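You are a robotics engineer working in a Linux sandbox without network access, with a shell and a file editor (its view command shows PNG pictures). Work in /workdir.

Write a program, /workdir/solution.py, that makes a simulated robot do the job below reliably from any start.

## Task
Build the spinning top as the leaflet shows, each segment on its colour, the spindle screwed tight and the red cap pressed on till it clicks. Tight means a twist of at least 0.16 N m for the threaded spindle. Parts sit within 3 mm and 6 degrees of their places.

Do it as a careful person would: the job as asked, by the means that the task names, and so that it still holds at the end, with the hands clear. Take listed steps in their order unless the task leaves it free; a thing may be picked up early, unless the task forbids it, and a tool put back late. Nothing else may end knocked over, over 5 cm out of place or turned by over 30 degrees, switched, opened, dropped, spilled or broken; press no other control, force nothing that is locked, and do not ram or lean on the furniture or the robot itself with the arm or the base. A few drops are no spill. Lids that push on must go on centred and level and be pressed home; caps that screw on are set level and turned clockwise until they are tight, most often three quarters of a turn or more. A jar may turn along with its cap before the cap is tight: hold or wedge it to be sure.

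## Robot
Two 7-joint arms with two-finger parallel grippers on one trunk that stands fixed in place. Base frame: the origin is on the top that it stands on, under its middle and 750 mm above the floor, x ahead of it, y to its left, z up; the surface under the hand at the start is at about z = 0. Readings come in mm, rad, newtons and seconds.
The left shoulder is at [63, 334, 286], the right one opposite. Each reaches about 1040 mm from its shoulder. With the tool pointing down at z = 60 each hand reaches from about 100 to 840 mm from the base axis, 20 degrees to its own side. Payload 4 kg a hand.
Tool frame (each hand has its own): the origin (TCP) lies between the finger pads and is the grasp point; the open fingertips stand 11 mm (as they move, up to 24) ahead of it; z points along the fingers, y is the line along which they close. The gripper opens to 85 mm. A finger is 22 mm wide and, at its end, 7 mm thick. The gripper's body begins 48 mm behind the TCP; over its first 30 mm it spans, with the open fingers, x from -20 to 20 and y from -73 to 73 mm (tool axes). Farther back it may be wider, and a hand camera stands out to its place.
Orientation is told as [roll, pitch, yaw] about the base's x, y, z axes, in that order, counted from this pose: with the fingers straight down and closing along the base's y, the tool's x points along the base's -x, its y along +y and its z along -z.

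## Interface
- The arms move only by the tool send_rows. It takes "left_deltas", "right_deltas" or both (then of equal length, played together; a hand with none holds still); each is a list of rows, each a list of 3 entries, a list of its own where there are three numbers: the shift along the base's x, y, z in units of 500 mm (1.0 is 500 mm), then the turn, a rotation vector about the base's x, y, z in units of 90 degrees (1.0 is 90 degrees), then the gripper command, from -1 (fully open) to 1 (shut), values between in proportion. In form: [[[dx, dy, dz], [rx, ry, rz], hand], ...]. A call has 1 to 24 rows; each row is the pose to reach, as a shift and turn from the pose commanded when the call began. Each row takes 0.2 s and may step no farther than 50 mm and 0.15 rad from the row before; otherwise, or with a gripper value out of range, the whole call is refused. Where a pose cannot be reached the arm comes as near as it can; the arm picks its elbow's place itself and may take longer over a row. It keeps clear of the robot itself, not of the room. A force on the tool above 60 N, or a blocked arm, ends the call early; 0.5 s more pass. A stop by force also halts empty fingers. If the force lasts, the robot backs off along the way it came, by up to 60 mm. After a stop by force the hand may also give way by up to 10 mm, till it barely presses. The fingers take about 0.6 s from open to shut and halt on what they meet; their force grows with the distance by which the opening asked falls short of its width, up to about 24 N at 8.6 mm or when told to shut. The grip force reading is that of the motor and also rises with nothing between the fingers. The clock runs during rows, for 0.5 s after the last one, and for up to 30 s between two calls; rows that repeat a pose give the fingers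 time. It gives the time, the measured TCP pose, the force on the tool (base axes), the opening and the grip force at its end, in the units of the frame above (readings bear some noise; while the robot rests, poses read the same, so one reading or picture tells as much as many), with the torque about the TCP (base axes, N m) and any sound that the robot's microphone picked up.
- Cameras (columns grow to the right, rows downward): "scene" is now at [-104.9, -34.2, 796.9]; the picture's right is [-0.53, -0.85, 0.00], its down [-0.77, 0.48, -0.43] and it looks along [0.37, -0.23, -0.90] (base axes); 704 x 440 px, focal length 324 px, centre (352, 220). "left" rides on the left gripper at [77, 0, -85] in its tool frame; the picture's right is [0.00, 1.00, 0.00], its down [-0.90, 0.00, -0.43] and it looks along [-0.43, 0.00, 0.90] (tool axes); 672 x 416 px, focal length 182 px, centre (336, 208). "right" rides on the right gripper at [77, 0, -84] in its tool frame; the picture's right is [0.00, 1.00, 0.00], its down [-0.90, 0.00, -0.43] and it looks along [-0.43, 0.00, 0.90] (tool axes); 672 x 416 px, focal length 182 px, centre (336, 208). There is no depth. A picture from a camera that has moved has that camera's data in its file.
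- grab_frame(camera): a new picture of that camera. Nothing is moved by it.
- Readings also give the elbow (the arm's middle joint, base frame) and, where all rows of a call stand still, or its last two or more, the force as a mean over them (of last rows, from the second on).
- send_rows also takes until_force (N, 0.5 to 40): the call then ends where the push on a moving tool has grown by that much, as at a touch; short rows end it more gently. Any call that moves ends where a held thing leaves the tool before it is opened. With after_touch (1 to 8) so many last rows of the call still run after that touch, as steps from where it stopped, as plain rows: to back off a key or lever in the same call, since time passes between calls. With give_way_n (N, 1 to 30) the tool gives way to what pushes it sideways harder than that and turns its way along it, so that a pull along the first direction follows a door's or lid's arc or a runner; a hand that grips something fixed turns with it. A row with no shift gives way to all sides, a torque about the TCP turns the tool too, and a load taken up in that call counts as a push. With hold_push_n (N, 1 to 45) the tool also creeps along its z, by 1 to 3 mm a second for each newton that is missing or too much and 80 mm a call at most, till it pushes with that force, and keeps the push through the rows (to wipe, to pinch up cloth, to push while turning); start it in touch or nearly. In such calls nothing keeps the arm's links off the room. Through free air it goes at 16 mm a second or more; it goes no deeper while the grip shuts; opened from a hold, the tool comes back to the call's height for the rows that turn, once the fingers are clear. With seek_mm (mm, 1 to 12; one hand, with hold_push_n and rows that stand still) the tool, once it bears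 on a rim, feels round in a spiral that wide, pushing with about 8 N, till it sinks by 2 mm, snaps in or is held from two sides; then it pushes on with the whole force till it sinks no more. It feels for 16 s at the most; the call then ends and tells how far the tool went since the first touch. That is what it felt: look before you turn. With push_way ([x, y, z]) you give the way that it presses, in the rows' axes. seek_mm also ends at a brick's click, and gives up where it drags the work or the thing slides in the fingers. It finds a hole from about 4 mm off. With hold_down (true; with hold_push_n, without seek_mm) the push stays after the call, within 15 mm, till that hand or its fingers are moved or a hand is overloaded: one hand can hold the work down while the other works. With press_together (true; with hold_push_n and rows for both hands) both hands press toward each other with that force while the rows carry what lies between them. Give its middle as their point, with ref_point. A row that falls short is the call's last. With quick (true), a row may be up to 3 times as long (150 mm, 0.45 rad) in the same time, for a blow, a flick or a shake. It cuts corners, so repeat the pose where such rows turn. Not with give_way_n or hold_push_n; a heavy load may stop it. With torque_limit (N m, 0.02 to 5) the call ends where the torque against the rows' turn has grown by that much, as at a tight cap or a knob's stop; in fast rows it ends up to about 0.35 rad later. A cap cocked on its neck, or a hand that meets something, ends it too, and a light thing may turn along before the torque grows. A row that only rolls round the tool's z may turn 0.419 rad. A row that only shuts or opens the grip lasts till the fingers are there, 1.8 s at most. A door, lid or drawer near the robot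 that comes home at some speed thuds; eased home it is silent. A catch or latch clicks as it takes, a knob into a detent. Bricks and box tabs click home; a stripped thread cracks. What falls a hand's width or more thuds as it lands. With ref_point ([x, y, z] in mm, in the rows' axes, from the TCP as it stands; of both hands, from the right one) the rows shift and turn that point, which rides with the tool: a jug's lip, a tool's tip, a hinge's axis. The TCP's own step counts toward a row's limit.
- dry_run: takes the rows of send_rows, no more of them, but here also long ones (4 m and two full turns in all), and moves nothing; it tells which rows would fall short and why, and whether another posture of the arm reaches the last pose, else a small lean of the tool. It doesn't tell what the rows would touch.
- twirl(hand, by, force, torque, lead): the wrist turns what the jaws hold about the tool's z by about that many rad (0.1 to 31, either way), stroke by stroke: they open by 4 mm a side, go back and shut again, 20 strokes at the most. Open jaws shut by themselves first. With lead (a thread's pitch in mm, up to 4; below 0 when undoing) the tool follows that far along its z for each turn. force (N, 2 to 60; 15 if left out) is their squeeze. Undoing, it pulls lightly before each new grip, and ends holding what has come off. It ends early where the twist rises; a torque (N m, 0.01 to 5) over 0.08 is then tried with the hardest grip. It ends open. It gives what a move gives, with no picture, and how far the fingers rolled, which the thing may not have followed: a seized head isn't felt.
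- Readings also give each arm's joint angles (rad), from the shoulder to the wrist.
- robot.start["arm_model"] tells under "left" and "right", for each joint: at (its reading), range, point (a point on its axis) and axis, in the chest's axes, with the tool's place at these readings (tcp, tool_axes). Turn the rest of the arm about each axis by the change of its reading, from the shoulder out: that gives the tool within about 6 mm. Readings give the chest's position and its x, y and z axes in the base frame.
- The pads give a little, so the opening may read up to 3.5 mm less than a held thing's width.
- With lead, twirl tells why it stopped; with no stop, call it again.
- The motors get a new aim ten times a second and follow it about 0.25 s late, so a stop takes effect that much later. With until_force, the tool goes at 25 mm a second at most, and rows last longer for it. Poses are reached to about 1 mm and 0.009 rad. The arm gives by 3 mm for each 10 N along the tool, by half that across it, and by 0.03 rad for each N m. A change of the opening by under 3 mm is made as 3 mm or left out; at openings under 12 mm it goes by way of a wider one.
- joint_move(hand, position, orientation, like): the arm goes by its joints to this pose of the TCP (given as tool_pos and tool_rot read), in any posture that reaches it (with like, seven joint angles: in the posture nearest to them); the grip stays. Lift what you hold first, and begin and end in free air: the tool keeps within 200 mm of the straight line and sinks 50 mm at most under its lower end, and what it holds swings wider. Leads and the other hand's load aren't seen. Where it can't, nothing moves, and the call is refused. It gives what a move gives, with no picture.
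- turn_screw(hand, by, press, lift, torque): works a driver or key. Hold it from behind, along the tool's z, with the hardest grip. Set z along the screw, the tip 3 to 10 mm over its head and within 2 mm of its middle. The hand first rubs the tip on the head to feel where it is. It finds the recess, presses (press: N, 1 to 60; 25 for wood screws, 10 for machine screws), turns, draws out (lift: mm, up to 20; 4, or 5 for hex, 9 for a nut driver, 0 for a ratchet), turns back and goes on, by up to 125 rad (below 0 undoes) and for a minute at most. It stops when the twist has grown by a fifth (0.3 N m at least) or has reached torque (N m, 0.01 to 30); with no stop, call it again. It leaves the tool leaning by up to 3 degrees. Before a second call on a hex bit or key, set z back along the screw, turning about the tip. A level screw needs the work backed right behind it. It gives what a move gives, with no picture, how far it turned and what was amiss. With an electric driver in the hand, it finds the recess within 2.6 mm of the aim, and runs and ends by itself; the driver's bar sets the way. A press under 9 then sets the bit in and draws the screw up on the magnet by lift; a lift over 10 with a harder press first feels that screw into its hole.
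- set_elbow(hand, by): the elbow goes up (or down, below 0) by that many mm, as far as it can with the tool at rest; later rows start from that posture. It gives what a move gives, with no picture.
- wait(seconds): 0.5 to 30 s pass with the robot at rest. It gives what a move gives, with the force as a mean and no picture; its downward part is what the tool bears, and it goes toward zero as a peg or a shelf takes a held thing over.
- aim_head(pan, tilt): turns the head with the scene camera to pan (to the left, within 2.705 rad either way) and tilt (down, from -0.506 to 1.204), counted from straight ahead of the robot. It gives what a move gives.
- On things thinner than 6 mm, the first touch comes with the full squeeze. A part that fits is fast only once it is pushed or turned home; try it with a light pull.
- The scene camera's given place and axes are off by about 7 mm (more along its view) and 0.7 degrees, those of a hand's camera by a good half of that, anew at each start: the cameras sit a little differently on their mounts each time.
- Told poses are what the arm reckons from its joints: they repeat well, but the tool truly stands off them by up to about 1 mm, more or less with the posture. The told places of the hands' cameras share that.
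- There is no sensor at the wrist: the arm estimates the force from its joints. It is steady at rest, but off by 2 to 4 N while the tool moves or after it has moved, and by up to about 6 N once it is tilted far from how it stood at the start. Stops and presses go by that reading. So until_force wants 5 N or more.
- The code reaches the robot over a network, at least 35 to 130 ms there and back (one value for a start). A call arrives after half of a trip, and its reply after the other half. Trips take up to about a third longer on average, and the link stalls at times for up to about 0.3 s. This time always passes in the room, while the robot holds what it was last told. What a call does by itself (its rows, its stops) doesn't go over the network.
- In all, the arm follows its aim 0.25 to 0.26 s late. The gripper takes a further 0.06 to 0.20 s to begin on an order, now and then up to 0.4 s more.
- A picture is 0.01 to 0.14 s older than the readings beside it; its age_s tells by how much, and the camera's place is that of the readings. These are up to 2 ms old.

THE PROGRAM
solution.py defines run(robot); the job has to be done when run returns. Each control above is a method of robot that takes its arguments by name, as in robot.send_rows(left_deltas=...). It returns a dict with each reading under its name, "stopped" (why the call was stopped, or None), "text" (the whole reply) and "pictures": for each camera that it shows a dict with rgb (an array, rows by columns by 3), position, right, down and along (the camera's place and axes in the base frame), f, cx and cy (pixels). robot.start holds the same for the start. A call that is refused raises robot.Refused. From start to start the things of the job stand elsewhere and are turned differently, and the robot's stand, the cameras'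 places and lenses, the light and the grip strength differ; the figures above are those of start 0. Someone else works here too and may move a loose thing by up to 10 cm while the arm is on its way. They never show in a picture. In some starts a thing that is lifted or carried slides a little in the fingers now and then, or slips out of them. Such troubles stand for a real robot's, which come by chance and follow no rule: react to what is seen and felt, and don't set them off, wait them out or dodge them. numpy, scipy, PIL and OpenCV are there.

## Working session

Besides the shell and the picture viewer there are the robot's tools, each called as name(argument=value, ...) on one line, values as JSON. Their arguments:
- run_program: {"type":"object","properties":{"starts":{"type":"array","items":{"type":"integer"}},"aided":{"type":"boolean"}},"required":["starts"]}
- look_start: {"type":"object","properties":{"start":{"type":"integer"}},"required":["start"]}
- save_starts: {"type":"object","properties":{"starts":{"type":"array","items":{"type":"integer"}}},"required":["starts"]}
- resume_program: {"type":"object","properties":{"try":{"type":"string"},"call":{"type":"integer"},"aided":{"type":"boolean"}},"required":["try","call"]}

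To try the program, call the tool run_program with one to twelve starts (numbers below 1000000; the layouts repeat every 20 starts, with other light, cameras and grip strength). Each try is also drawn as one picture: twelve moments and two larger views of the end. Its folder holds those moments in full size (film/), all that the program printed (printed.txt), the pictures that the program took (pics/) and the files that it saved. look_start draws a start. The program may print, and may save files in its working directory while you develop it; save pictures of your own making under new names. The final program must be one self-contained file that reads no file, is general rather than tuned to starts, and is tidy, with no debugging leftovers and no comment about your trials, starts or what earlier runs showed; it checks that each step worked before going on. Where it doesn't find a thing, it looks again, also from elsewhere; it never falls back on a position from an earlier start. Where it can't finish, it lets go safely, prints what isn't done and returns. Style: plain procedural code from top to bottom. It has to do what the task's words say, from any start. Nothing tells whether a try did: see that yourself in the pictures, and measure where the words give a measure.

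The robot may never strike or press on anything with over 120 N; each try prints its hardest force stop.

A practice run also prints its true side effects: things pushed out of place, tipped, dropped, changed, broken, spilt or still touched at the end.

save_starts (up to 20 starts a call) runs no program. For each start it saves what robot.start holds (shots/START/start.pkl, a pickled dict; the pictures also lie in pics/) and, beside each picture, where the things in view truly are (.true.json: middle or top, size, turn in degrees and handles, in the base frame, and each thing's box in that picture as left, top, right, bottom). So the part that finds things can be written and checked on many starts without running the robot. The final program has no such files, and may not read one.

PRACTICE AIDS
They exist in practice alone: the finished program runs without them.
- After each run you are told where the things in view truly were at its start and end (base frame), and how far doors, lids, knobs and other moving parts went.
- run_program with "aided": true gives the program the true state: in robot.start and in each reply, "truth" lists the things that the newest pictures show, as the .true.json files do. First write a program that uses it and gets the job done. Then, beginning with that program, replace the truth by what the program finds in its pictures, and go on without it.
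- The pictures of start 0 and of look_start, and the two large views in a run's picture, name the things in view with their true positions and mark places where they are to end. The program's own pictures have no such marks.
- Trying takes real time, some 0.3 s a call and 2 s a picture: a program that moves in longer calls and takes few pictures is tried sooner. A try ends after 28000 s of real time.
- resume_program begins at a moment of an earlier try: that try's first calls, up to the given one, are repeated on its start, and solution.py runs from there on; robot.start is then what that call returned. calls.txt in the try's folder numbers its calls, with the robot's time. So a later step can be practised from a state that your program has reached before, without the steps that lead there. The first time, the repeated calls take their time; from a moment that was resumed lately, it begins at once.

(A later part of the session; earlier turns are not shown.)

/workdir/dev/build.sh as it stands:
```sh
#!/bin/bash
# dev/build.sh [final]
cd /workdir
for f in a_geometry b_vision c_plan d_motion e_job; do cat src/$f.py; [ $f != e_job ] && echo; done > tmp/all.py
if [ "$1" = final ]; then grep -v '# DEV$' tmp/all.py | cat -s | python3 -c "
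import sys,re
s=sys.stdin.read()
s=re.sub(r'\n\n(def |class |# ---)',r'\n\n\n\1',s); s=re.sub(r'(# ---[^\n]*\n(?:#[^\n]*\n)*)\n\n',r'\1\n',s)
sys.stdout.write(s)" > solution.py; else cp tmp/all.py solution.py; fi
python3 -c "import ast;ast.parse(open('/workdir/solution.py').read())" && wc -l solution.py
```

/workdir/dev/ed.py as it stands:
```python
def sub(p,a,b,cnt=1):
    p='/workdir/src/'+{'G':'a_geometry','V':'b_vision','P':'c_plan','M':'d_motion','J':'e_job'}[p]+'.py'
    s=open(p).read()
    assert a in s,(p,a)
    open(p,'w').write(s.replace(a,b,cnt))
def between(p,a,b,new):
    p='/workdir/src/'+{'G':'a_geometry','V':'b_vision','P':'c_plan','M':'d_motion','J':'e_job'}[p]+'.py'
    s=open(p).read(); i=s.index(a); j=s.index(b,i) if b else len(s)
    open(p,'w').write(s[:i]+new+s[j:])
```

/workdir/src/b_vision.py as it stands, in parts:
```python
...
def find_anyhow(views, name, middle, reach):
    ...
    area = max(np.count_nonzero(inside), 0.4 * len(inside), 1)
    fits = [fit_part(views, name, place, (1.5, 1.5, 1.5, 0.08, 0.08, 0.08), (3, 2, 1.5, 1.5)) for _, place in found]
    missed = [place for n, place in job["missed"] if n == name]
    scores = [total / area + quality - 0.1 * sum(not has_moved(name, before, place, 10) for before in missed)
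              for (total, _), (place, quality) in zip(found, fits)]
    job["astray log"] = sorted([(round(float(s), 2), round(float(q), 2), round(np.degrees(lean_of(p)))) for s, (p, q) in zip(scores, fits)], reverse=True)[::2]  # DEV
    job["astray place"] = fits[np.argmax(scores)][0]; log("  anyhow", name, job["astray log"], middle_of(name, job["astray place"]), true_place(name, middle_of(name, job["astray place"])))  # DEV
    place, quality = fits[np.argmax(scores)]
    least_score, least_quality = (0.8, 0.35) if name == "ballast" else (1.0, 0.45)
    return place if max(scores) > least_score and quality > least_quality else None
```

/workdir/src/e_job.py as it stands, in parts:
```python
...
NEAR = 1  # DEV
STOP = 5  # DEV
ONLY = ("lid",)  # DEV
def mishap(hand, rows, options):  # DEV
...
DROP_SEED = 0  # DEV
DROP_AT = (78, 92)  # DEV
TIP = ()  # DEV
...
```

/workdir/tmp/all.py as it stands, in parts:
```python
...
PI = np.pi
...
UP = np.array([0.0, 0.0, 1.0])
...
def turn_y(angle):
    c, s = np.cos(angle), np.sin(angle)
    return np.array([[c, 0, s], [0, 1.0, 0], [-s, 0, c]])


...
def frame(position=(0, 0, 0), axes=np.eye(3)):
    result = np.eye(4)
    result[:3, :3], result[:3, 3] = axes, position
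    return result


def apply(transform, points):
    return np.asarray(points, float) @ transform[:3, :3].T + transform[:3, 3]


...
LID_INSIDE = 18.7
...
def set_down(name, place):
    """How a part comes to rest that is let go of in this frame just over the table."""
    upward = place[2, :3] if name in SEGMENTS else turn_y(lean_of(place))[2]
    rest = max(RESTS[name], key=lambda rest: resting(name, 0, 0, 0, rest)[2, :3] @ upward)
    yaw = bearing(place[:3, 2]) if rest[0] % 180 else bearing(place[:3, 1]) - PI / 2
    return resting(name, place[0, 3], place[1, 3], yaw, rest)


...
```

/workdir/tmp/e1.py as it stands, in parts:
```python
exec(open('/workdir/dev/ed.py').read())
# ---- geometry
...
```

```bash
cd /workdir && for s in 3 4 8 9 12 15; do echo "== $s"; grep -A70 "HOOK lid" runs/043_start$s/log.txt | grep  'HOOK\|SETB\|rests\|anyhow\|plan\|measure lid 3\|push\|gripped' | cut -c1-190 | head -22; done
```

```text
== 3
  HOOK lid 79.0
SETBACK the lid slipped out of the fingers 120.0
  rests [('dome lid', [431.0, 45.0, 18.0], 0.0, 180)]
  anyhow lid [(1.26, 0.31, 32), (1.25, 0.29, 30)] [293.76 111.79  73.71] ('TRUE', [431.0, 45.0, 18.0], 0.0, 180)
  measure lid 3 [([430.33, 45.44, 36.0], -3, 180, 0.94), ([430.33, 45.44, 36.0], -3, 180, 0.93)] 192.2 ('TRUE', [431.0, 45.0, 18.0], 0.0, 180)
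plan lid right 120 -50 70 [397.78, 4.65, 44.14, 2.04, -0.87]
  gripped 6.9 25.1 [-1.6  1.7  3.2]
  measure lid 3 [([382.67, -124.64, 0.0], 16, 0, 0.85), ([382.68, -124.63, 0.0], 17, 0, 0.85)] 271.4 ('TRUE', [383.0, -124.0, 18.0], -107.0, 0)
plan lid right 0 0 fit [382.67, -124.64, 47.11, 1.33, 0.0]
  gripped 25.3 24.8 [0.2 1.5 0.6]
  rests [('dome lid', [293.0, 110.0, 86.0], 90.0, 0)]
== 4
  HOOK lid 76.0
SETBACK the lid slipped out of the fingers 117.5
  rests [('dome lid', [368.0, 32.0, 18.0], 162.0, 180)]
  anyhow lid [(1.38, 0.35, 56), (1.31, 0.29, 56)] [234.8  107.1   71.52] ('TRUE', [368.0, 32.0, 18.0], 162.0, 180)
  measure lid 3 [([368.55, 32.64, 36.0], -16, 180, 0.88), ([368.55, 32.66, 36.0], -19, 180, 0.88)] 187.7 ('TRUE', [368.0, 32.0, 18.0], 162.0, 180)
plan lid left 120 -50 70 [327.75, 0.1, 44.14, 1.82, -0.87]
  gripped 6.8 29.5 [0.2 3.9 3.5]
SETBACK there is no free spot for the lid 204.0
  rests [('dome lid', [329.0, -69.0, 18.0], 104.0, 180)]
  measure lid 3 [([329.17, -69.12, 36.0], -17, 180, 0.88), ([329.17, -69.11, 36.0], -16, 180, 0.88)] 261.3 ('TRUE', [329.0, -69.0, 18.0], 104.0, 180)
plan lid left 60 -50 70 [280.95, -49.16, 44.14, 0.75, -0.87]
  gripped 6.8 29.7 [0.7 2.5 5.1]
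  measure lid 3 [([308.75, -71.3, 0.0], 13, 0, 0.89), ([308.78, -71.32, 0.0], 14, 0, 0.89)] 322.6 ('TRUE', [309.0, -71.0, 18.0], -48.0, 0)
plan lid right 0 0 fit [308.75, -71.3, 47.11, -1.87, 0.0]
  gripped 25.2 29.4 [ 0.7 -1.1  0.6]
  rests [('dome lid', [243.0, 110.0, 86.0], -31.0, 0)]
== 8
  HOOK lid 58.0
SETBACK the lid slipped out of the fingers 121.3
  rests [('dome lid', [175.0, 147.0, 52.0], 104.0, 59)]
  anyhow lid [(1.2, 0.32, 44), (1.16, 0.27, 45)] [243.78 163.55  75.95] ('TRUE', [175.0, 147.0, 52.0], 104.0, 59)
  measure lid 3 [] 198.2 ('TRUE', [172.0, 148.0, 51.0], 102.0, 57)
  anyhow lid [(1.27, 0.72, 59), (1.07, 0.51, 62)] [171.55 149.8   52.16] ('TRUE', [172.0, 148.0, 51.0], 102.0, 57)
plan lid right 0 14 -45 [152.21, 145.01, 76.76, -2.9, 0.24]
SETBACK the fingers met something over the lid 217.2
  rests [('dome lid', [176.0, 123.0, 50.0], 119.0, 53)]
  measure lid 3 [] 258.6 ('TRUE', [176.0, 123.0, 50.0], 119.0, 53)
  anyhow lid [(1.23, 0.72, 52), (1.01, 0.49, 61)] [175.31 123.96  50.73] ('TRUE', [176.0, 123.0, 50.0], 119.0, 53)
plan lid right 180 -12 40 [159.12, 115.19, 76.76, 0.5, -0.21]
SETBACK the fingers met something over the lid 272.6
  rests [('dome lid', [180.0, 106.0, 49.0], 130.0, 49)]
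  measure lid 3 [] 312.5 ('TRUE', [180.0, 106.0, 49.0], 130.0, 49)
  anyhow lid [(1.38, 0.74, 49), (1.12, 0.49, 57)] [179.51 106.93  50.01] ('TRUE', [180.0, 106.0, 49.0], 130.0, 49)
plan lid left 0 19 -30 [165.05, 94.19, 75.66, -2.42, 0.33]
  gripped 28.9 21.6 [1.  0.1 0.4]
  measure lid 3 [([470.9, -175.13, 0.0], -1, 0, 0.74), ([470.89, -175.14, 0.0], -1, 0, 0.74)] 423.4 ('TRUE', [471.0, -176.0, 18.0], -62.0, 0)
plan lid right 60 0 fit [470.9, -175.13, 47.11, -2.11, 0.0]
  gripped 25.1 21.7 [0.6 1.7 1.8]
SETBACK the lid slipped out of the fingers 445.7
== 9
  HOOK lid 87.0
SETBACK the lid slipped out of the fingers 117.6
  rests [('dome lid', [319.0, -161.0, 18.0], 74.0, 180)]
  anyhow lid [(1.26, 0.32, 43), (1.11, 0.27, 47)] [282.44  16.84  97.11] ('TRUE', [319.0, -161.0, 18.0], 74.0, 180)
  measure lid 3 [([318.96, -161.37, 36.0], 15, 180, 0.78), ([318.98, -161.38, 36.0], 15, 180, 0.77)] 186.7 ('TRUE', [319.0, -161.0, 18.0], 74.0, 180)
plan lid left 0 -50 70 [286.02, -120.89, 44.14, 0.26, -0.87]
  gripped 6.8 22.7 [-1.1  0.2  3.4]
  measure lid 3 [([342.77, -134.8, 0.0], 1, 0, 0.93), ([342.78, -134.85, 0.0], -3, 0, 0.92)] 261.5 ('TRUE', [342.0, -135.0, 18.0], -63.0, 0)
plan lid right 0 0 fit [342.77, -134.8, 47.11, -3.13, 0.0]
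  gripped 25.3 23.4 [ 0.7 -0.2  1.2]
  rests [('dome lid', [293.0, 10.0, 86.0], -30.0, 0)]
== 12
== 15
  HOOK lid 77.0
SETBACK the lid slipped out of the fingers 121.7
  rests [('dome lid', [415.0, 92.0, 18.0], 34.0, 180)]
  anyhow lid [(1.28, 0.32, 29), (1.23, 0.27, 34)] [288.57 200.16  66.07] ('TRUE', [415.0, 92.0, 18.0], 34.0, 180)
  measure lid 3 [([414.65, 92.41, 36.0], -25, 180, 0.9), ([414.65, 92.41, 36.0], -26, 180, 0.9)] 194.9 ('TRUE', [415.0, 92.0, 18.0], 34.0, 180)
plan lid left 120 -50 70 [369.01, 67.09, 44.14, 1.65, -0.87]
  gripped 6.6 23.9 [0.3 0.5 2.7]
  measure lid 3 [([452.25, -172.7, 0.0], -3, 0, 0.87), ([452.25, -172.71, 0.0], 56, 0, 0.87)] 274.1 ('TRUE', [453.0, -172.0, 18.0], 58.0, 0)
plan lid right 0 0 fit [452.25, -172.7, 47.11, -1.11, 0.0]
  gripped 25.4 24.0 [1.5 0.1 2.3]
  rests [('dome lid', [293.0, 210.0, 86.0], 30.0, 0)]
```

```bash
cd /workdir && tail -22 runs/043_start8/log.txt | cut -c1-250; grep -B3 -A3 "no free spot" runs/043_start4/log.txt | cut -c1-250
```

```text
  aside [ 464.57 -178.48   50.04    0.52   -0.52]
  down [-0.07 -0.92  0.96] [2.2 0.2 1.4] True
  joints left [-2.752, 0.049, -1.976, 1.644, 0.047, 1.518, -0.005]
  joints left [-0.794, -0.044, -0.019, 1.667, 0.005, 1.518, -0.003]
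  measure lid 3 [([470.9, -175.13, 0.0], -1, 0, 0.74), ([470.89, -175.14, 0.0], -1, 0, 0.74)] 423.4 ('TRUE', [471.0, -176.0, 18.0], -62.0, 0)
plan lid right 60 0 fit [470.9, -175.13, 47.11, -2.11, 0.0]
  measure lid 1 [([471.07, -174.16, 0.0], 0, 0, 0.98), ([471.04, -174.14, 0.0], -181, 0, 0.98)] 429.4 ('TRUE', [471.0, -176.0, 18.0], -62.0, 0)
  closer [-0.03 -0.65] 0.66 ('TRUE', [471.0, -176.0, 18.0], -62.0, 0)
  gripped 25.1 21.7 [0.6 1.7 1.8]
  held [ 0.    0.02 47.5 ] 0.73 ('TRUE', [-1.2, 0.5, -0.0], 0, 119.6)
SETBACK the lid slipped out of the fingers 445.7
  away [array([275.2 , 109.6 , 177.8 ,  -1.56,   0.  ])] 445.7
  joints right [-0.607, -0.049, 0.166, 1.67, 0.007, 1.522, -0.005]
  rests [('dome lid', [368.0, 109.0, 21.0], -152.0, 159)]
  after [ 0.67  0.82 68.  ] 0.24 ('TRUE', [368.0, 109.0, 21.0], -152.0, 159)
  anyhow lid [(1.18, 0.29, 50), (1.16, 0.28, 47)] [243.88 164.01  74.56] ('TRUE', [368.0, 109.0, 21.0], -152.0, 159)
  joints right [-0.721, -0.049, 0.058, 1.672, 0.002, 1.517, 0.005]
search ['lid'] {'blue': [263.0, -25.0], 'ballast': [174.0, 324.0], 'yellow': [317.0, 365.0], 'spindle': [290.0, -152.0], 'cap': [289.0, -252.0], 'sleeve': [208.0, 47.0], 'lid': [358.0, 108.0], 'red': [99.0, 466.0]}
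  measure lid 3 [([367.87, 109.42, 36.0], 22, 180, 0.48), ([367.92, 109.29, 36.0], -42, 180, 0.48)] 517.3 ('TRUE', [368.0, 109.0, 21.0], -152.0, 159)
  anyhow lid [(1.69, 0.97, 19), (1.44, 0.73, 13)] [373.72 109.37   3.44] ('TRUE', [368.0, 109.0, 21.0], -152.0, 159)
plan lid left 0 4 -15 [368.17, 109.54, 34.51, 3.11, 0.08]
SETBACK the fingers met something over the lid 534.2
  dry left hand would fall short: row 19 (row 19: the arm would meet the robot's body; short by 4.0 mm and 0.105 rad; another posture of the arm reaches the last pose) [327.3    0.4   92.05  -4.47  -0.87] [273.66 -89.61  63.16   3.4    1.22] [1.066, 
  dry left hand would fall short: row 19 (row 19: the arm would meet the robot's body; short by 4.0 mm and 0.105 rad; another posture of the arm reaches the last pose) [327.3    0.4   92.05  -4.47  -0.87] [273.66 -89.61  63.16   3.4    1.22] [1.066, 
  no travel left [327.3    0.4   74.1   -4.47  -0.87] [273.66 -89.61  88.16   3.4    1.22] [20.92 29.55]
SETBACK there is no free spot for the lid 204.0
  aside [281.43 -51.77  45.81   0.79  -0.87]
  down [-1.03 -0.53 -1.01] [-1.1  2.4  8.2] False
    > send_rows [('left hand out of reach, approached as far as the arm can', 'row 4 (row 4: the arm would meet the other arm; short by 7.0 mm and 0.0 rad)')] 224.7
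```

View /workdir/runs/043_start8/film.png

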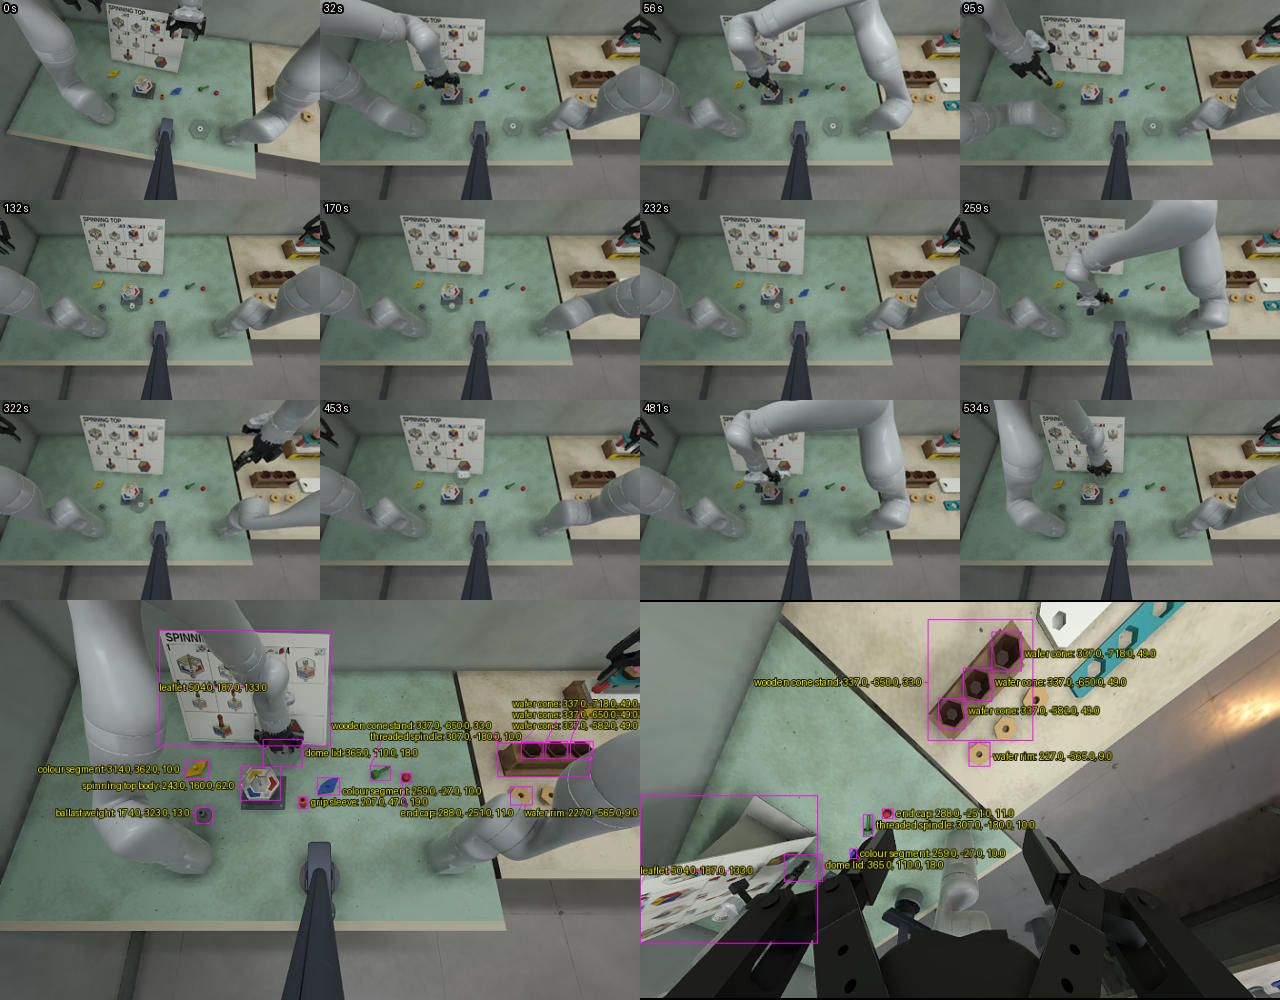

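```bash
cd /workdir && python3 - <<'E'
exec(open('/workdir/dev/ed.py').read())
sub('V','''    least_score, least_quality =''','''    if name == "lid" and apply(place, UP * 36)[2] < 28:
        place = set_down(name, place @ frame(UP * (36 + LID_INSIDE), turn_y(PI)))
    least_score, least_quality =''')
sub('J','STOP = 5  # DEV\nONLY = ("lid",)','STOP = 0  # DEV\nONLY = ()')
sub('J','DROP_AT = (78, 92)','DROP_AT = (5, 95)')
E
dev/build.sh
```

```text
2103 solution.py
```

run_program(starts=[1,5,10,11,13,14,16,17], aided=true)

```text
start 1: the program ran to its end; ended at 1562 s after 861 calls; force stops 0; side effects: none; picture: runs/044_start1/film.png
truly, at the start (base frame, mm): ballast weight middle [259.0, 285.0, 13.0], turned -94.0 degrees; colour segment middle [343.0, 124.0, 10.0], turned 68.0 degrees; colour segment middle [353.0, 206.0, 10.0], turned 100.0 degrees; colour segment middle [79.0, 75.0, 10.0], turned 80.0 degrees; dome lid middle [249.0, -194.0, 18.0], turned -48.0 degrees; grip sleeve middle [186.0, 37.0, 19.0], turned -27.0 degrees; threaded spindle middle [419.0, -372.0, 10.0], turned -29.0 degrees; end cap middle [186.0, -395.0, 11.0], turned -60.0 degrees; leaflet middle [550.0, -47.0, 133.0], turned -85.0 degrees; spinning top body middle [293.0, -40.0, 62.0], turned -90.0 degrees
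truly, at the end (base frame, mm): ballast weight middle [293.0, -40.0, 68.0], turned -3.0 degrees; colour segment middle [293.0, -70.0, 74.0], turned -89.0 degrees; colour segment middle [319.0, -25.0, 74.0], turned 31.0 degrees; colour segment middle [267.0, -26.0, 74.0], turned 149.0 degrees; dome lid middle [293.0, -40.0, 86.0], turned 90.0 degrees; grip sleeve middle [292.0, -40.0, 139.0], turned -159.0 degrees; threaded spindle middle [293.0, -40.0, 137.0], turned -24.0 degrees; end cap middle [293.0, -40.0, 172.0], turned 39.0 degrees; wafer cone middle [387.0, -782.0, 49.0], turned -90.0 degrees; wafer rim middle [277.0, -765.0, 9.0], turned -98.0 degrees
Setback: the ballast slipped out of the fingers
Setback: the red slipped out of the fingers
Setback: the yellow slipped out of the fingers
Setback: the blue slipped out of the fingers
Setback: the spindle slipped out of the fingers
Setback: the cap slipped out of the fingers
The top is built.

start 5: the program ran to its end; ended at 3454 s after 2116 calls; force stops 0; side effects: none; picture: runs/044_start5/film.png
truly, at the start (base frame, mm): ballast weight middle [379.0, 275.0, 13.0], turned -48.0 degrees; colour segment middle [249.0, 312.0, 10.0], turned -143.0 degrees; colour segment middle [405.0, 391.0, 10.0], turned -120.0 degrees; colour segment middle [263.0, 455.0, 10.0], turned -52.0 degrees; dome lid middle [373.0, -48.0, 18.0], turned -18.0 degrees; grip sleeve middle [246.0, -148.0, 19.0], turned -13.0 degrees; threaded spindle middle [160.0, 68.0, 10.0], turned -56.0 degrees; end cap middle [364.0, -172.0, 11.0], turned 160.0 degrees; spinning top body middle [293.0, 110.0, 62.0], turned -90.0 degrees; leaflet middle [576.0, 101.0, 133.0], turned -93.0 degrees
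truly, at the end (base frame, mm): colour segment middle [292.0, 80.0, 75.0], turned -92.0 degrees; colour segment middle [320.0, 124.0, 74.0], turned 28.0 degrees; colour segment middle [268.0, 125.0, 74.0], turned 148.0 degrees; dome lid middle [293.0, 110.0, 86.0], turned 148.0 degrees; grip sleeve middle [293.0, 110.0, 139.0], turned -32.0 degrees; threaded spindle middle [293.0, 110.0, 137.0], turned -114.0 degrees; end cap middle [710.0, -628.0, 13.0], turned 171.0 degrees; wafer cone middle [387.0, -632.0, 49.0], turned -90.0 degrees; wafer rim middle [277.0, -615.0, 9.0], turned -98.0 degrees; wafer cone middle [387.0, -700.0, 49.0], turned -90.0 degrees; wooden cone stand middle [387.0, -700.0, 33.0], turned -90.0 degrees; wafer cone middle [387.0, -768.0, 49.0], turned -90.0 degrees
Setback: the ballast slipped out of the fingers
Setback: the red slipped out of the fingers
Setback: the blue slipped out of the fingers
Setback: the lid slipped out of the fingers
Setback: the spindle slipped out of the fingers
Setback: the sleeve slipped out of the fingers
Setback: the sleeve slipped out of the fingers
Setback: the sleeve slipped out of the fingers
Setback: the sleeve slipped out of the fingers
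Setback: the sleeve slipped out of the fingers
Setback: the cap slipped out of the fingers
Setback: the cap slipped out of the fingers
Setback: the cap slipped out of the fingers
Setback: the cap is not to be seen
Setback: the cap is not to be seen
Setback: the cap is not to be seen
Setback: the cap is not to be seen
Setback: the cap is not to be seen
Setback: the cap is not to be seen
Setback: the cap is not to be seen
Setback: the cap is not to be seen
Setback: the cap is not to be seen
Not done: cap

start 10: the program ran to its end; ended at 2340 s after 1417 calls; force stops 2, the hardest at 66 N; side effects: spin bowl tipped; picture: runs/044_start10/film.png
truly, at the start (base frame, mm): ballast weight middle [22.0, 174.0, 13.0], turned 8.0 degrees; colour segment middle [259.0, 217.0, 10.0], turned -3.0 degrees; colour segment middle [132.0, 235.0, 10.0], turned -70.0 degrees; colour segment middle [203.0, 102.0, 10.0], turned -90.0 degrees; dome lid middle [264.0, -422.0, 18.0], turned -169.0 degrees; grip sleeve middle [-68.0, -240.0, 19.0], turned 8.0 degrees; threaded spindle middle [102.0, -126.0, 10.0], turned -97.0 degrees; end cap middle [184.0, -286.0, 11.0], turned 52.0 degrees; leaflet middle [418.0, 40.0, 133.0], turned -96.0 degrees; spinning top body middle [143.0, 10.0, 62.0], turned -90.0 degrees
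truly, at the end (base frame, mm): ballast weight middle [237.0, 168.0, 40.0], turned 167.0 degrees; colour segment middle [233.0, 144.0, 24.0], turned 91.0 degrees; colour segment middle [267.0, 172.0, 42.0], turned 20.0 degrees; colour segment middle [220.0, 168.0, 64.0], turned 167.0 degrees; dome lid middle [243.0, 151.0, 54.0], turned -159.0 degrees; grip sleeve middle [-68.0, -240.0, 19.0], turned 8.0 degrees; threaded spindle middle [102.0, -126.0, 10.0], turned -97.0 degrees; end cap middle [184.0, -286.0, 11.0], turned 52.0 degrees; wafer cone middle [237.0, -732.0, 49.0], turned -90.0 degrees; wafer cone middle [237.0, -800.0, 49.0], turned -90.0 degrees; wafer rim middle [127.0, -715.0, 9.0], turned -98.0 degrees; wooden cone stand middle [237.0, -800.0, 33.0], turned -90.0 degrees
Setback: the ballast slipped out of the fingers
Setback: the ballast slipped out of the fingers
Setback: the ballast slipped out of the fingers
Setback: no way to grip the ballast was found
Setback: the red slipped out of the fingers
Setback: the red slipped out of the fingers
Setback: the yellow slipped out of the fingers
Setback: the yellow slipped out of the fingers
Setback: the yellow does not go down into its seat
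Setback: the yellow does not go down into its seat
Setback: the yellow does not go down into its seat
Setback: the yellow does not go down into its seat
Setback: the blue slipped out of the fingers
Setback: the blue slipped out of the fingers
Setback: the lid slipped out of the fingers
Setback: the lid does not go down into its seat
Setback: the right arm fell short
Setback: the right arm was stopped: stopped in row 4 (right hand): the force on the tool passed its limit at 66 N (the readings are from after the stop); the commanded pose is now the measured one
Setback: the right arm fell short
Setback: the right arm was stopped: stopped in row 8 (right hand): the force on the tool passed its limit at 63 N (the readings are from after the stop); the commanded pose is now the measured one
Setback: the right arm fell short
Not done: lid, spindle, sleeve, cap

start 11: the program ran to its end; ended at 1744 s after 1014 calls; force stops 0; side effects: none; picture: runs/044_start11/film.png
truly, at the start (base frame, mm): ballast weight middle [389.0, -21.0, 13.0], turned 178.0 degrees; colour segment middle [203.0, 286.0, 10.0], turned -56.0 degrees; colour segment middle [211.0, 130.0, 10.0], turned -167.0 degrees; colour segment middle [306.0, 61.0, 10.0], turned 171.0 degrees; dome lid middle [48.0, -180.0, 18.0], turned 140.0 degrees; grip sleeve middle [309.0, -280.0, 19.0], turned -6.0 degrees; threaded spindle middle [372.0, -342.0, 10.0], turned -106.0 degrees; end cap middle [395.0, -121.0, 11.0], turned -117.0 degrees; leaflet middle [547.0, -87.0, 133.0], turned -86.0 degrees; spinning top body middle [293.0, -90.0, 62.0], turned -90.0 degrees
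truly, at the end (base frame, mm): ballast weight middle [292.0, -90.0, 68.0], turned 176.0 degrees; colour segment middle [292.0, -120.0, 74.0], turned -90.0 degrees; colour segment middle [318.0, -75.0, 74.0], turned 30.0 degrees; colour segment middle [267.0, -76.0, 74.0], turned 150.0 degrees; dome lid middle [293.0, -90.0, 86.0], turned 90.0 degrees; grip sleeve middle [293.0, -90.0, 139.0], turned 166.0 degrees; threaded spindle middle [293.0, -90.0, 137.0], turned -45.0 degrees; end cap middle [293.0, -90.0, 172.0], turned -56.0 degrees
Setback: the ballast slipped out of the fingers
Setback: the red slipped out of the fingers
Setback: the blue slipped out of the fingers
Setback: the lid slipped out of the fingers
Setback: the spindle slipped out of the fingers
Setback: the sleeve slipped out of the fingers
Setback: the cap slipped out of the fingers
The top is built.

start 13: the program ran to its end; ended at 1811 s after 1081 calls; force stops 0; side effects: none; picture: runs/044_start13/film.png
truly, at the start (base frame, mm): ballast weight middle [322.0, 76.0, 13.0], turned 96.0 degrees; colour segment middle [390.0, 188.0, 10.0], turned 90.0 degrees; colour segment middle [113.0, 105.0, 10.0], turned -98.0 degrees; colour segment middle [140.0, -26.0, 10.0], turned -62.0 degrees; dome lid middle [289.0, -425.0, 18.0], turned -101.0 degrees; threaded spindle middle [131.0, -240.0, 10.0], turned -123.0 degrees; end cap middle [259.0, -282.0, 11.0], turned 29.0 degrees; leaflet middle [533.0, -141.0, 133.0], turned -91.0 degrees; spinning top body middle [293.0, -90.0, 62.0], turned -90.0 degrees; wafer cone middle [387.0, -832.0, 49.0], turned -90.0 degrees; wafer rim middle [277.0, -815.0, 9.0], turned -98.0 degrees; wafer cone middle [387.0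, -900.0, 49.0], turned -90.0 degrees; wooden cone stand middle [387.0, -900.0, 33.0], turned -90.0 degrees
truly, at the end (base frame, mm): ballast weight middle [293.0, -91.0, 68.0], turned 115.0 degrees; colour segment middle [294.0, -120.0, 74.0], turned -90.0 degrees; colour segment middle [319.0, -75.0, 74.0], turned 31.0 degrees; colour segment middle [267.0, -75.0, 74.0], turned 150.0 degrees; dome lid middle [293.0, -90.0, 86.0], turned -90.0 degrees; grip sleeve middle [294.0, -90.0, 139.0], turned -94.0 degrees; threaded spindle middle [293.0, -90.0, 137.0], turned 71.0 degrees; end cap middle [293.0, -90.0, 172.0], turned 155.0 degrees
Setback: the ballast slipped out of the fingers
Setback: the left arm was stopped: stopped in row 9 (left hand): the arm was blocked (upper arm on something outside); the commanded pose is now the measured one
Setback: the red slipped out of the fingers
Setback: the lid slipped out of the fingers
Setback: the lid slipped out of the fingers
Setback: the spindle slipped out of the fingers
Setback: the spindle does not go down into its seat
Setback: the sleeve slipped out of the fingers
Setback: the cap slipped out of the fingers
The top is built.

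start 14: the program ran to its end; ended at 2688 s after 1579 calls; force stops 0; side effects: none; picture: runs/044_start14/film.png
truly, at the start (base frame, mm): ballast weight middle [315.0, 250.0, 13.0], turned -173.0 degrees; colour segment middle [190.0, 302.0, 10.0], turned 157.0 degrees; colour segment middle [343.0, 453.0, 10.0], turned 35.0 degrees; colour segment middle [388.0, 136.0, 10.0], turned 10.0 degrees; dome lid middle [312.0, -82.0, 18.0], turned -42.0 degrees; grip sleeve middle [188.0, 156.0, 19.0], turned 143.0 degrees; threaded spindle middle [180.0, -176.0, 10.0], turned 131.0 degrees; end cap middle [491.0, -169.0, 11.0], turned 142.0 degrees; spinning top body middle [293.0, 110.0, 62.0], turned -90.0 degrees; leaflet middle [565.0, 154.0, 133.0], turned -95.0 degrees
truly, at the end (base frame, mm): ballast weight middle [293.0, 110.0, 68.0], turned 56.0 degrees; colour segment middle [293.0, 80.0, 74.0], turned -90.0 degrees; colour segment middle [318.0, 125.0, 74.0], turned 30.0 degrees; colour segment middle [267.0, 125.0, 74.0], turned 150.0 degrees; dome lid middle [293.0, 110.0, 86.0], turned -90.0 degrees; grip sleeve middle [293.0, 111.0, 139.0], turned 146.0 degrees; threaded spindle middle [293.0, 110.0, 137.0], turned 83.0 degrees; end cap middle [293.0, 110.0, 172.0], turned 71.0 degrees; wafer cone middle [387.0, -632.0, 49.0], turned -90.0 degrees; wafer rim middle [277.0, -615.0, 9.0], turned -98.0 degrees; wafer cone middle [387.0, -700.0, 49.0], turned -90.0 degrees; wooden cone stand middle [387.0, -700.0, 33.0], turned -90.0 degrees; wafer cone middle [387.0, -768.0, 49.0], turned -90.0 degrees
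Setback: the ballast slipped out of the fingers
Setback: the red slipped out of the fingers
Setback: the red slipped out of the fingers
Setback: the yellow slipped out of the fingers
Setback: the blue slipped out of the fingers
Setback: the lid slipped out of the fingers
Setback: the lid slipped out of the fingers
Setback: the lid slipped out of the fingers
Setback: the lid slipped out of the fingers
Setback: the spindle slipped out of the fingers
Setback: the sleeve slipped out of the fingers
Setback: no way to grip the sleeve was found
Setback: send_rows was refused: row 2 steps farther than a row can; nothing moved
Setback: send_rows was refused: row 2 steps farther than a row can; nothing moved
Setback: the cap slipped out of the fingers
Setback: the cap is not to be seen
Setback: the cap slipped out of the fingers
The top is built.

start 16: the program ran to its end; ended at 2281 s after 1294 calls; force stops 0; side effects: none; picture: runs/044_start16/film.png
truly, at the start (base frame, mm): ballast weight middle [190.0, 384.0, 13.0], turned 60.0 degrees; colour segment middle [172.0, 236.0, 10.0], turned -43.0 degrees; colour segment middle [526.0, 326.0, 10.0], turned -74.0 degrees; colour segment middle [371.0, 226.0, 10.0], turned 163.0 degrees; dome lid middle [375.0, -400.0, 18.0], turned -57.0 degrees; grip sleeve middle [187.0, -154.0, 19.0], turned 176.0 degrees; threaded spindle middle [292.0, -206.0, 10.0], turned -54.0 degrees; end cap middle [222.0, -211.0, 11.0], turned -95.0 degrees; spinning top body middle [293.0, 10.0, 62.0], turned -90.0 degrees; leaflet middle [568.0, -18.0, 133.0], turned -93.0 degrees
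truly, at the end (base frame, mm): colour segment middle [293.0, -20.0, 74.0], turned -89.0 degrees; colour segment middle [318.0, 25.0, 74.0], turned 30.0 degrees; colour segment middle [267.0, 24.0, 74.0], turned 150.0 degrees; dome lid middle [293.0, 10.0, 86.0], turned 150.0 degrees; grip sleeve middle [293.0, 11.0, 139.0], turned -121.0 degrees; threaded spindle middle [293.0, 10.0, 137.0], turned 75.0 degrees; end cap middle [293.0, 10.0, 172.0], turned 162.0 degrees; wafer cone middle [387.0, -732.0, 49.0], turned -90.0 degrees; wafer rim middle [277.0, -715.0, 9.0], turned -98.0 degrees; wafer cone middle [387.0, -800.0, 49.0], turned -90.0 degrees
Setback: the ballast slipped out of the fingers
Setback: the ballast slipped out of the fingers
Setback: the red slipped out of the fingers
Setback: the red slipped out of the fingers
Setback: the yellow slipped out of the fingers
Setback: the blue slipped out of the fingers
Setback: the lid slipped out of the fingers
Setback: the lid does not go down into its seat
Setback: the lid slipped out of the fingers
Setback: the spindle slipped out of the fingers
Setback: the sleeve slipped out of the fingers
Setback: the cap slipped out of the fingers
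The top is built.

start 17: the program ran to its end; ended at 1519 s after 858 calls; force stops 0; side effects: none; picture: runs/044_start17/film.png
truly, at the start (base frame, mm): ballast weight middle [297.0, 347.0, 13.0], turned 32.0 degrees; colour segment middle [111.0, 153.0, 10.0], turned 112.0 degrees; colour segment middle [319.0, 503.0, 10.0], turned -92.0 degrees; colour segment middle [238.0, 228.0, 10.0], turned 10.0 degrees; dome lid middle [190.0, -192.0, 18.0], turned -36.0 degrees; grip sleeve middle [305.0, -123.0, 19.0], turned -91.0 degrees; threaded spindle middle [352.0, -248.0, 10.0], turned -16.0 degrees; end cap middle [134.0, -18.0, 11.0], turned -16.0 degrees; leaflet middle [530.0, 92.0, 133.0], turned -71.0 degrees; spinning top body middle [293.0, 110.0, 62.0], turned -90.0 degrees
truly, at the end (base frame, mm): ballast weight middle [293.0, 111.0, 68.0], turned -89.0 degrees; colour segment middle [293.0, 80.0, 74.0], turned -89.0 degrees; colour segment middle [318.0, 125.0, 74.0], turned 30.0 degrees; colour segment middle [267.0, 125.0, 74.0], turned 150.0 degrees; dome lid middle [293.0, 110.0, 86.0], turned -150.0 degrees; grip sleeve middle [293.0, 110.0, 139.0], turned 49.0 degrees; threaded spindle middle [293.0, 110.0, 137.0], turned 154.0 degrees; end cap middle [293.0, 110.0, 172.0], turned -139.0 degrees; wafer cone middle [387.0, -632.0, 49.0], turned -90.0 degrees; wafer rim middle [277.0, -615.0, 9.0], turned -98.0 degrees; wafer cone middle [387.0, -700.0, 49.0], turned -90.0 degrees; wooden cone stand middle [387.0, -700.0, 33.0], turned -90.0 degrees; wafer cone middle [387.0, -768.0, 49.0], turned -90.0 degrees
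Setback: the ballast slipped out of the fingers
Setback: the red slipped out of the fingers
Setback: the red slipped out of the fingers
Setback: the lid slipped out of the fingers
Setback: the spindle slipped out of the fingers
Setback: the sleeve slipped out of the fingers
Setback: the cap slipped out of the fingers
The top is built.
```

```bash
cd /workdir && L=runs/044_start10/log.txt; n=$(grep -n "HOOK yellow" $L | head -1 | cut -d: -f1); sed -n "$n,\$p" $L | grep -v 'joints\|search\|closer\|  body\|  held\|steel\|colour [01]' | cut -c1-175 | awk 'NR<=42'; echo ...; n=$(grep -n "HOOK lid" $L | head -1 | cut -d: -f1); sed -n "$n,\$p" $L | grep -v 'joints\|search\|closer\|steel\|colour [01]' | cut -c1-200 | head -60
```

```text
  HOOK yellow 45.0
SETBACK the yellow slipped out of the fingers 964.1
  away [array([166.6 ,  22.6 , 165.1 ,  -2.62,   0.01])] 964.1
  rests [(' segment', [157.0, -6.0, 76.0], 126.0, 166), (' segment', [303.0, 66.0, 10.0], -28.0, 0), (' segment', [203.0, 102.0, 10.0], -90.0, 0)]
  after [ 0.65  1.62 64.  ] 0.25 ('TRUE', [157.0, -6.0, 76.0], 126.0, 166)
  anyhow yellow [(-0.31, 0.22, 90), (-0.39, 0.14, 89), (-0.41, 0.14, 97), (-0.43, 0.12, 97)] [174.79  12.22  33.85] ('TRUE', [157.0, -6.0, 76.0], 126.0, 166)
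  measure yellow 3 [([299.72, 68.29, 0.0], -29, 0, 0.99), ([299.72, 68.29, 0.0], -29, 0, 0.99)] 1039.1 ('TRUE', [303.0, 66.0, 10.0], -28.0, 0)
plan yellow left 17 0 fit [299.72, 68.29, 34.0, -0.2, 0.0]
  measure yellow 1 [([298.59, 68.61, 0.0], -29, 0, 1.2), ([298.59, 68.61, 0.0], -29, 0, 1.2)] 1065.2 ('TRUE', [303.0, 66.0, 10.0], -28.0, 0)
  gripped 12.2 27.4 [0.9 0.  0.8]
  hold 12.2 0.45 0.81 [-0.   0.1 -0.1] [ 0.  0. -2.] 1077.0 ('TRUE', [-0.1, -0.1, -0.5], 0, 2.2) SLID
  over [-0.57  0.2  19.91] 1083.3
  down [164.44  24.06  83.62] [0.2 2.6 1. ] nd): the force on the tool changed by as much 11.5 1084.5
  down [164.06  24.68  83.52] [-1.3  0.4  1.7] nd): the force on the tool changed by as much 11.5 1085.7
  hold 11.5 0.16 0.55 [0.  0.  6.9] [ 0.  0. -5.] 1086.9 ('TRUE', [0.4, -0.6, 0.6], 11, 3.3) SLID
  over [ 0.54 -0.5  19.19] 1092.9
  down [164.22  21.93  77.01] [0.4 2.2 0.4] nd): the force on the tool changed by as much 11.5 1094.5
  down [164.32  21.93  74.21] [ 0.9  1.6 -0.5] nd): the force on the tool changed by as much 12.2 1095.8
  hold 12.2 0.48 0.63 [0.  0.  0.1] [-0. -0.  2.] 1097.0 ('TRUE', [0.5, -0.7, -5.9], 8, -2.6) 
  over [ 0.06  0.3  20.19] 1102.5
  down [166.36  23.31  73.5 ] [0.2 0.4 0.8] nd): the force on the tool changed by as much 12.2 1104.5
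  down [166.69  22.88  73.4 ] [0.9 4.4 1.7] nd): the force on the tool changed by as much 12.2 1105.7
SETBACK the yellow does not go down into its seat 1106.9
  aside [434.84 385.1   41.31   3.14  -0.01]
  hold 12.2 0.62 0.72 [-0.  -0.  -0.8] [-0.  0.  2.] 1115.6 ('TRUE', [1.2, -0.9, -7.2], 7, -3.5) 
  down [ 0.26  0.5  -2.21] [-0.9  2.   1.2] False
  away [array([435.2 , 385.4 , 130.1 ,  -3.14,  -0.01])] 1125.1
  rests [(' segment', [160.0, -18.0, 74.0], 130.0, 180), (' segment', [434.0, 387.0, 10.0], 170.0, 0), (' segment', [203.0, 102.0, 10.0], -90.0, 0)]
  measure yellow 3 [([438.08, 385.57, 0.0], -191, 0, 1.0), ([438.08, 385.57, 0.0], -191, 0, 1.0)] 1153.5 ('TRUE', [434.0, 387.0, 10.0], 170.0, 0)
plan yellow left 0 0 fit [438.08, 385.57, 34.0, -3.33, 0.0]
  measure yellow 1 [([437.99, 385.68, 0.0], -191, 0, 1.25), ([437.99, 385.68, 0.0], -191, 0, 1.25)] 1160.7 ('TRUE', [434.0, 387.0, 10.0], 170.0, 0)
  gripped 12.2 27.0 [0.4 2.2 0.6]
  hold 12.2 0.63 0.66 [-0.  -0.   5.7] [-0.  0. -0.] 1179.8 ('TRUE', [-0.3, -0.3, -0.5], 0, 0.1) 
  over [-0.46 -0.41 19.89] 1186.0
  down [163.89  22.83  81.7 ] [-0.2  2.  -1. ] nd): the force on the tool changed by as much 12.2 1187.3
  down [164.34  22.27  80.8 ] [-0.4  0.3  0.4] nd): the force on the tool changed by as much 12.2 1188.5
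  hold 12.2 0.22 0.69 [-0.  -0.   5.6] [ 0. -0. -1.] 1189.7 ('TRUE', [-0.1, -0.3, 0.1], 3, 1.1) SLID
  over [-0.05  0.45 20.28] 1193.9
  down [163.64  23.35  75.49] [1.1 1.6 0.4] nd): the force on the tool changed by as much 12.2 1195.6
  down [163.84  23.25  75.49] [-0.9  0.5  2.5] nd): the force on the tool changed by as much 12.2 1196.7
  hold 12.2 0.65 0.67 [-0.  -0.  -0.2] [0. 0. 0.] 1197.9 ('TRUE', [-0.0, -0.3, -5.9], 3, -0.8) 
  over [ 0.33  0.57 19.78] 1202.6
...
  HOOK lid 29.0
SETBACK the lid slipped out of the fingers 2035.7
  away [array([143.7 ,  10.4 , 177.5 ,  -1.58,  -0.01])] 2035.7
  rests [('dome lid', [215.0, -150.0, 18.0], 105.0, 180)]
  after [ 0.78  0.71 68.  ] 0.23 ('TRUE', [215.0, -150.0, 18.0], 105.0, 180)
  anyhow lid [(0.81, 0.27, 17), (0.78, 0.25, 19)] [118.49 -12.53  59.63] ('TRUE', [215.0, -150.0, 18.0], 105.0, 180)
  measure lid 3 [([214.99, -149.51, 36.0], -15, 180, 0.76), ([214.99, -149.51, 36.0], -15, 180, 0.76)] 2109.2 ('TRUE', [215.0, -150.0, 18.0], 105.0, 180)
plan lid right 180 -50 70 [223.66, -200.97, 44.14, 2.88, -0.87]
  gripped 6.7 26.8 [-0.1  3.4  3.8]
  held [ -7.08 -47.83  22.01] 0.11 ('TRUE', [0.2, 1.7, -0.3], 179, -60.1)
  aside [239.71 225.13  63.39   3.4    1.22]
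  down [-0.91  0.37 -1.69] [ 0.  -0.3 -2.5] False
  measure lid 3 [([237.58, 276.83, 0.0], 12, 0, 0.88), ([237.59, 276.83, 0.0], 12, 0, 0.87)] 2187.9 ('TRUE', [236.0, 277.0, 18.0], 72.0, 0)
plan lid right 120 0 fit [237.58, 276.83, 47.11, 2.3, 0.0]
  measure lid 1 [([238.33, 276.37, 0.0], 12, 0, 1.25), ([238.34, 276.36, 0.0], 13, 0, 1.21)] 2201.7 ('TRUE', [236.0, 277.0, 18.0], 72.0, 0)
  gripped 25.3 26.5 [2.2 0.5 1.1]
  held [ 0.53 -0.32 47.3 ] 0.71 ('TRUE', [-2.0, 1.5, 0.0], 0, 61.1)
  hold 25.3 0.69 0.63 [0.  0.  0.6] [0. 0. 0.] 2218.0 ('TRUE', [-0.8, -0.8, 0.9], 0, 61.2) 
  body [2.45 0.83] -0.2 0.97
  over [ 0.03  0.22 55.19] 2222.5
  down [144.78  10.6   76.7 ] [ 1.3 -0.9  0.5] hand): the force on the tool changed by as mu 25.0 2226.9
  down [144.87  10.61  76.3 ] [ 0.9 -0.8  2.7] and): the force on the tool changed by as muc 25.0 2228.0
    > send_rows [('the right tool went since the first touch', [-1.2, -1.0, -1.6])] 2245.0
  seek None
  down [144.02  10.5   74.41] [-2.5 -2.   8.4] None 25.0 2245.0
  down [144.33  10.59  74.82] [1.1 0.9 2.4] and): the force on the tool changed by as muc 25.0 2246.2
  hold 25.0 0.64 0.70 [-0.   0.   0.2] [0. 0. 0.] 2247.6 ('TRUE', [-1.8, -1.1, 0.4], 1, 60.8) 
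  body [ 0.09 -0.17] -0.1 1.0
  over [ 0.68  0.02 55.39] 2252.1
  down [143.77  11.19  74.1 ] [0.1 1.  1.3] hand): the force on the tool changed by as mu 25.0 2256.6
  down [143.67  11.39  73.9 ] [-0.2  0.7  0.8] and): the force on the tool changed by as muc 25.0 2257.8
    > send_rows [('the right tool went since the first touch', [2.0, 1.1, -0.1])] 2275.2
  seek None
  down [144.06  11.94  73.43] [-7.2 -0.1  8.3] None 25.0 2275.2
  down [144.06  11.41  73.63] [-0.5  1.5  0.9] and): the force on the tool changed by as muc 25.0 2276.4
  hold 25.0 0.64 0.70 [-0.  -0.  -0.2] [0. 0. 0.] 2277.8 ('TRUE', [-1.5, -0.5, 0.4], 3, 61.1) 
  body [0. 0.] 0.0 0.0
  over [ 0.37  0.17 55.39] 2282.3
  down [143.67  10.74  75.  ] [0.8 0.4 0.8] hand): the force on the tool changed by as mu 25.0 2286.8
  down [143.67  10.74  74.9 ] [1.4 1.7 0.1] and): the force on the tool changed by as muc 25.0 2288.0
    > send_rows [('the right tool went since the first touch', [0.2, -1.3, -1.1])] 2305.3
  seek None
  down [143.54  10.68  73.62] [-3.4  9.7  9.9] None 25.0 2305.3
  down [143.48  11.16  73.11] [-0.7  3.5  2.7] and): the force on the tool changed by as muc 25.0 2306.5
SETBACK the lid does not go down into its seat 2307.7
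SETBACK the right arm fell short 2312.7
    > send_rows [('stops so far', '1, the hardest at 66 N')] 2315.7
SETBACK the right arm was stopped: stopped in row 4 (right hand): the force on the tool passed its limit at 66 N (the readings are from after the stop); the commanded pose is now the measured one 2315
    > send_rows [('stops so far', '1, the hardest at 66 N')] 2316.5
    > send_rows [('stops so far', '1, the hardest at 66 N')] 2318.9
SETBACK the right arm fell short 2318.9
    > send_rows [('stops so far', '1, the hardest at 66 N')] 2319.7
    > send_rows [('stops so far', '2, the hardest at 66 N')] 2322.6
SETBACK the right arm was stopped: stopped in row 8 (right hand): the force on the tool passed its limit at 63 N (the readings are from after the stop); the commanded pose is now the measured one 2322
    > send_rows [('stops so far', '2, the hardest at 66 N')] 2323.4
    > send_rows [('stops so far', '2, the hardest at 66 N')] 2325.9
SETBACK the right arm fell short 2325.9
    > send_rows [('stops so far', '2, the hardest at 66 N')] 2327.1
    > send_rows [('stops so far', '2, the hardest at 66 N')] 2328.5
  away [array([227.8 , 215.3 , 107.6 ,  -1.84,   0.08])] 2328.5
```

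```bash
cd /workdir && grep -B7 -A4 "arm was blocked" runs/044_start13/log.txt | cut -c1-260; echo; grep -B8 -A2 "was refused" runs/044_start14/log.txt | cut -c1-220 | head -24
```

```text
  rests [('t weight', [306.0, -90.0, 83.0], -176.0, 92)]
  steel [np.float64(0.38), np.float64(0.25), np.float64(0.21)]
  anyhow ballast [(1.03, 0.56, 96), (0.97, 0.49, 96), (0.92, 0.44, 95), (0.84, 0.36, 94)] [305.67 -90.56  84.96] ('TRUE', [306.0, -90.0, 83.0], -176.0, 92)
plan ballast left 180 -26 70 [305.2, -87.61, 100.49, 1.73, -0.45]
  gripped 43.3 22.5 [0.6 1.  0.1]
  held [-2.66 -0.68 17.68] 0.18 ('TRUE', [1.3, 1.2, 1.6], 90, -3.4)
    > send_rows [('the left upper arm leant on something, up to 18 N', ''), ('stops so far', 1)] 170.0
SETBACK the left arm was stopped: stopped in row 9 (left hand): the arm was blocked (upper arm on something outside); the commanded pose is now the measured one 170.0
    > send_rows [('the left upper arm leant on something, up to 16 N', ''), ('stops so far', 1)] 170.7
    > send_rows [('stops so far', 1)] 175.1
    > set_elbow [('stops so far', 1)] 176.7
  aside [578.59 190.9   24.63   1.31   0.95]

SETBACK no way to grip the sleeve was found 2134.2
  away [array([ 46.5 , 240.2 ,  28.8 ,  -4.45,  -0.7 ])] 2134.2
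  joints left [-0.604, -0.052, 0.168, 1.674, 0.009, 1.518, -0.002]
  rests [('p sleeve', [7.0, 255.0, 11.0], -79.0, 90)]
search ['sleeve'] {'sleeve': [-14.0, 251.0], 'cap': [496.0, -174.0]}
  no travel right [ 45.5  214.6   99.3   -4.19  -0.  ] [ 45.44 214.89 100.     0.79   0.  ] [3.06 2.24]
  no travel right [ 45.5  214.6   99.3   -4.19  -0.  ] [ 45.44 214.89 100.     0.79   0.  ] [3.06 2.24]
  joints right [-0.627, -0.052, 0.141, 1.674, 0.01, 1.517, -0.005]
SETBACK send_rows was refused: row 2 steps farther than a row can; nothing moved 2176.9
  away [array([269.6 , 537.  , 380.3 ,  -2.37,   0.  ])] 2176.9
  rests [('p sleeve', [7.0, 255.0, 11.0], -79.0, 90)]
search ['sleeve'] {'sleeve': [-14.0, 252.0], 'cap': [496.0, -175.0]}
  no travel right [ 45.8  214.6  100.2   -4.19   0.  ] [ 45.43 215.18 100.     0.79   0.  ] [2.58 2.03]
  no travel right [ 45.8  214.6  100.2   -4.19   0.  ] [ 45.43 215.18 100.     0.79   0.  ] [2.58 2.03]
  joints right [-0.661, -0.051, 0.112, 1.674, 0.007, 1.517, -0.005]
SETBACK send_rows was refused: row 2 steps farther than a row can; nothing moved 2208.4
  away [array([270.4 , 537.  , 379.3 ,  -2.37,   0.  ])] 2208.4
  rests [('p sleeve', [7.0, 255.0, 11.0], -79.0, 90)]
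```

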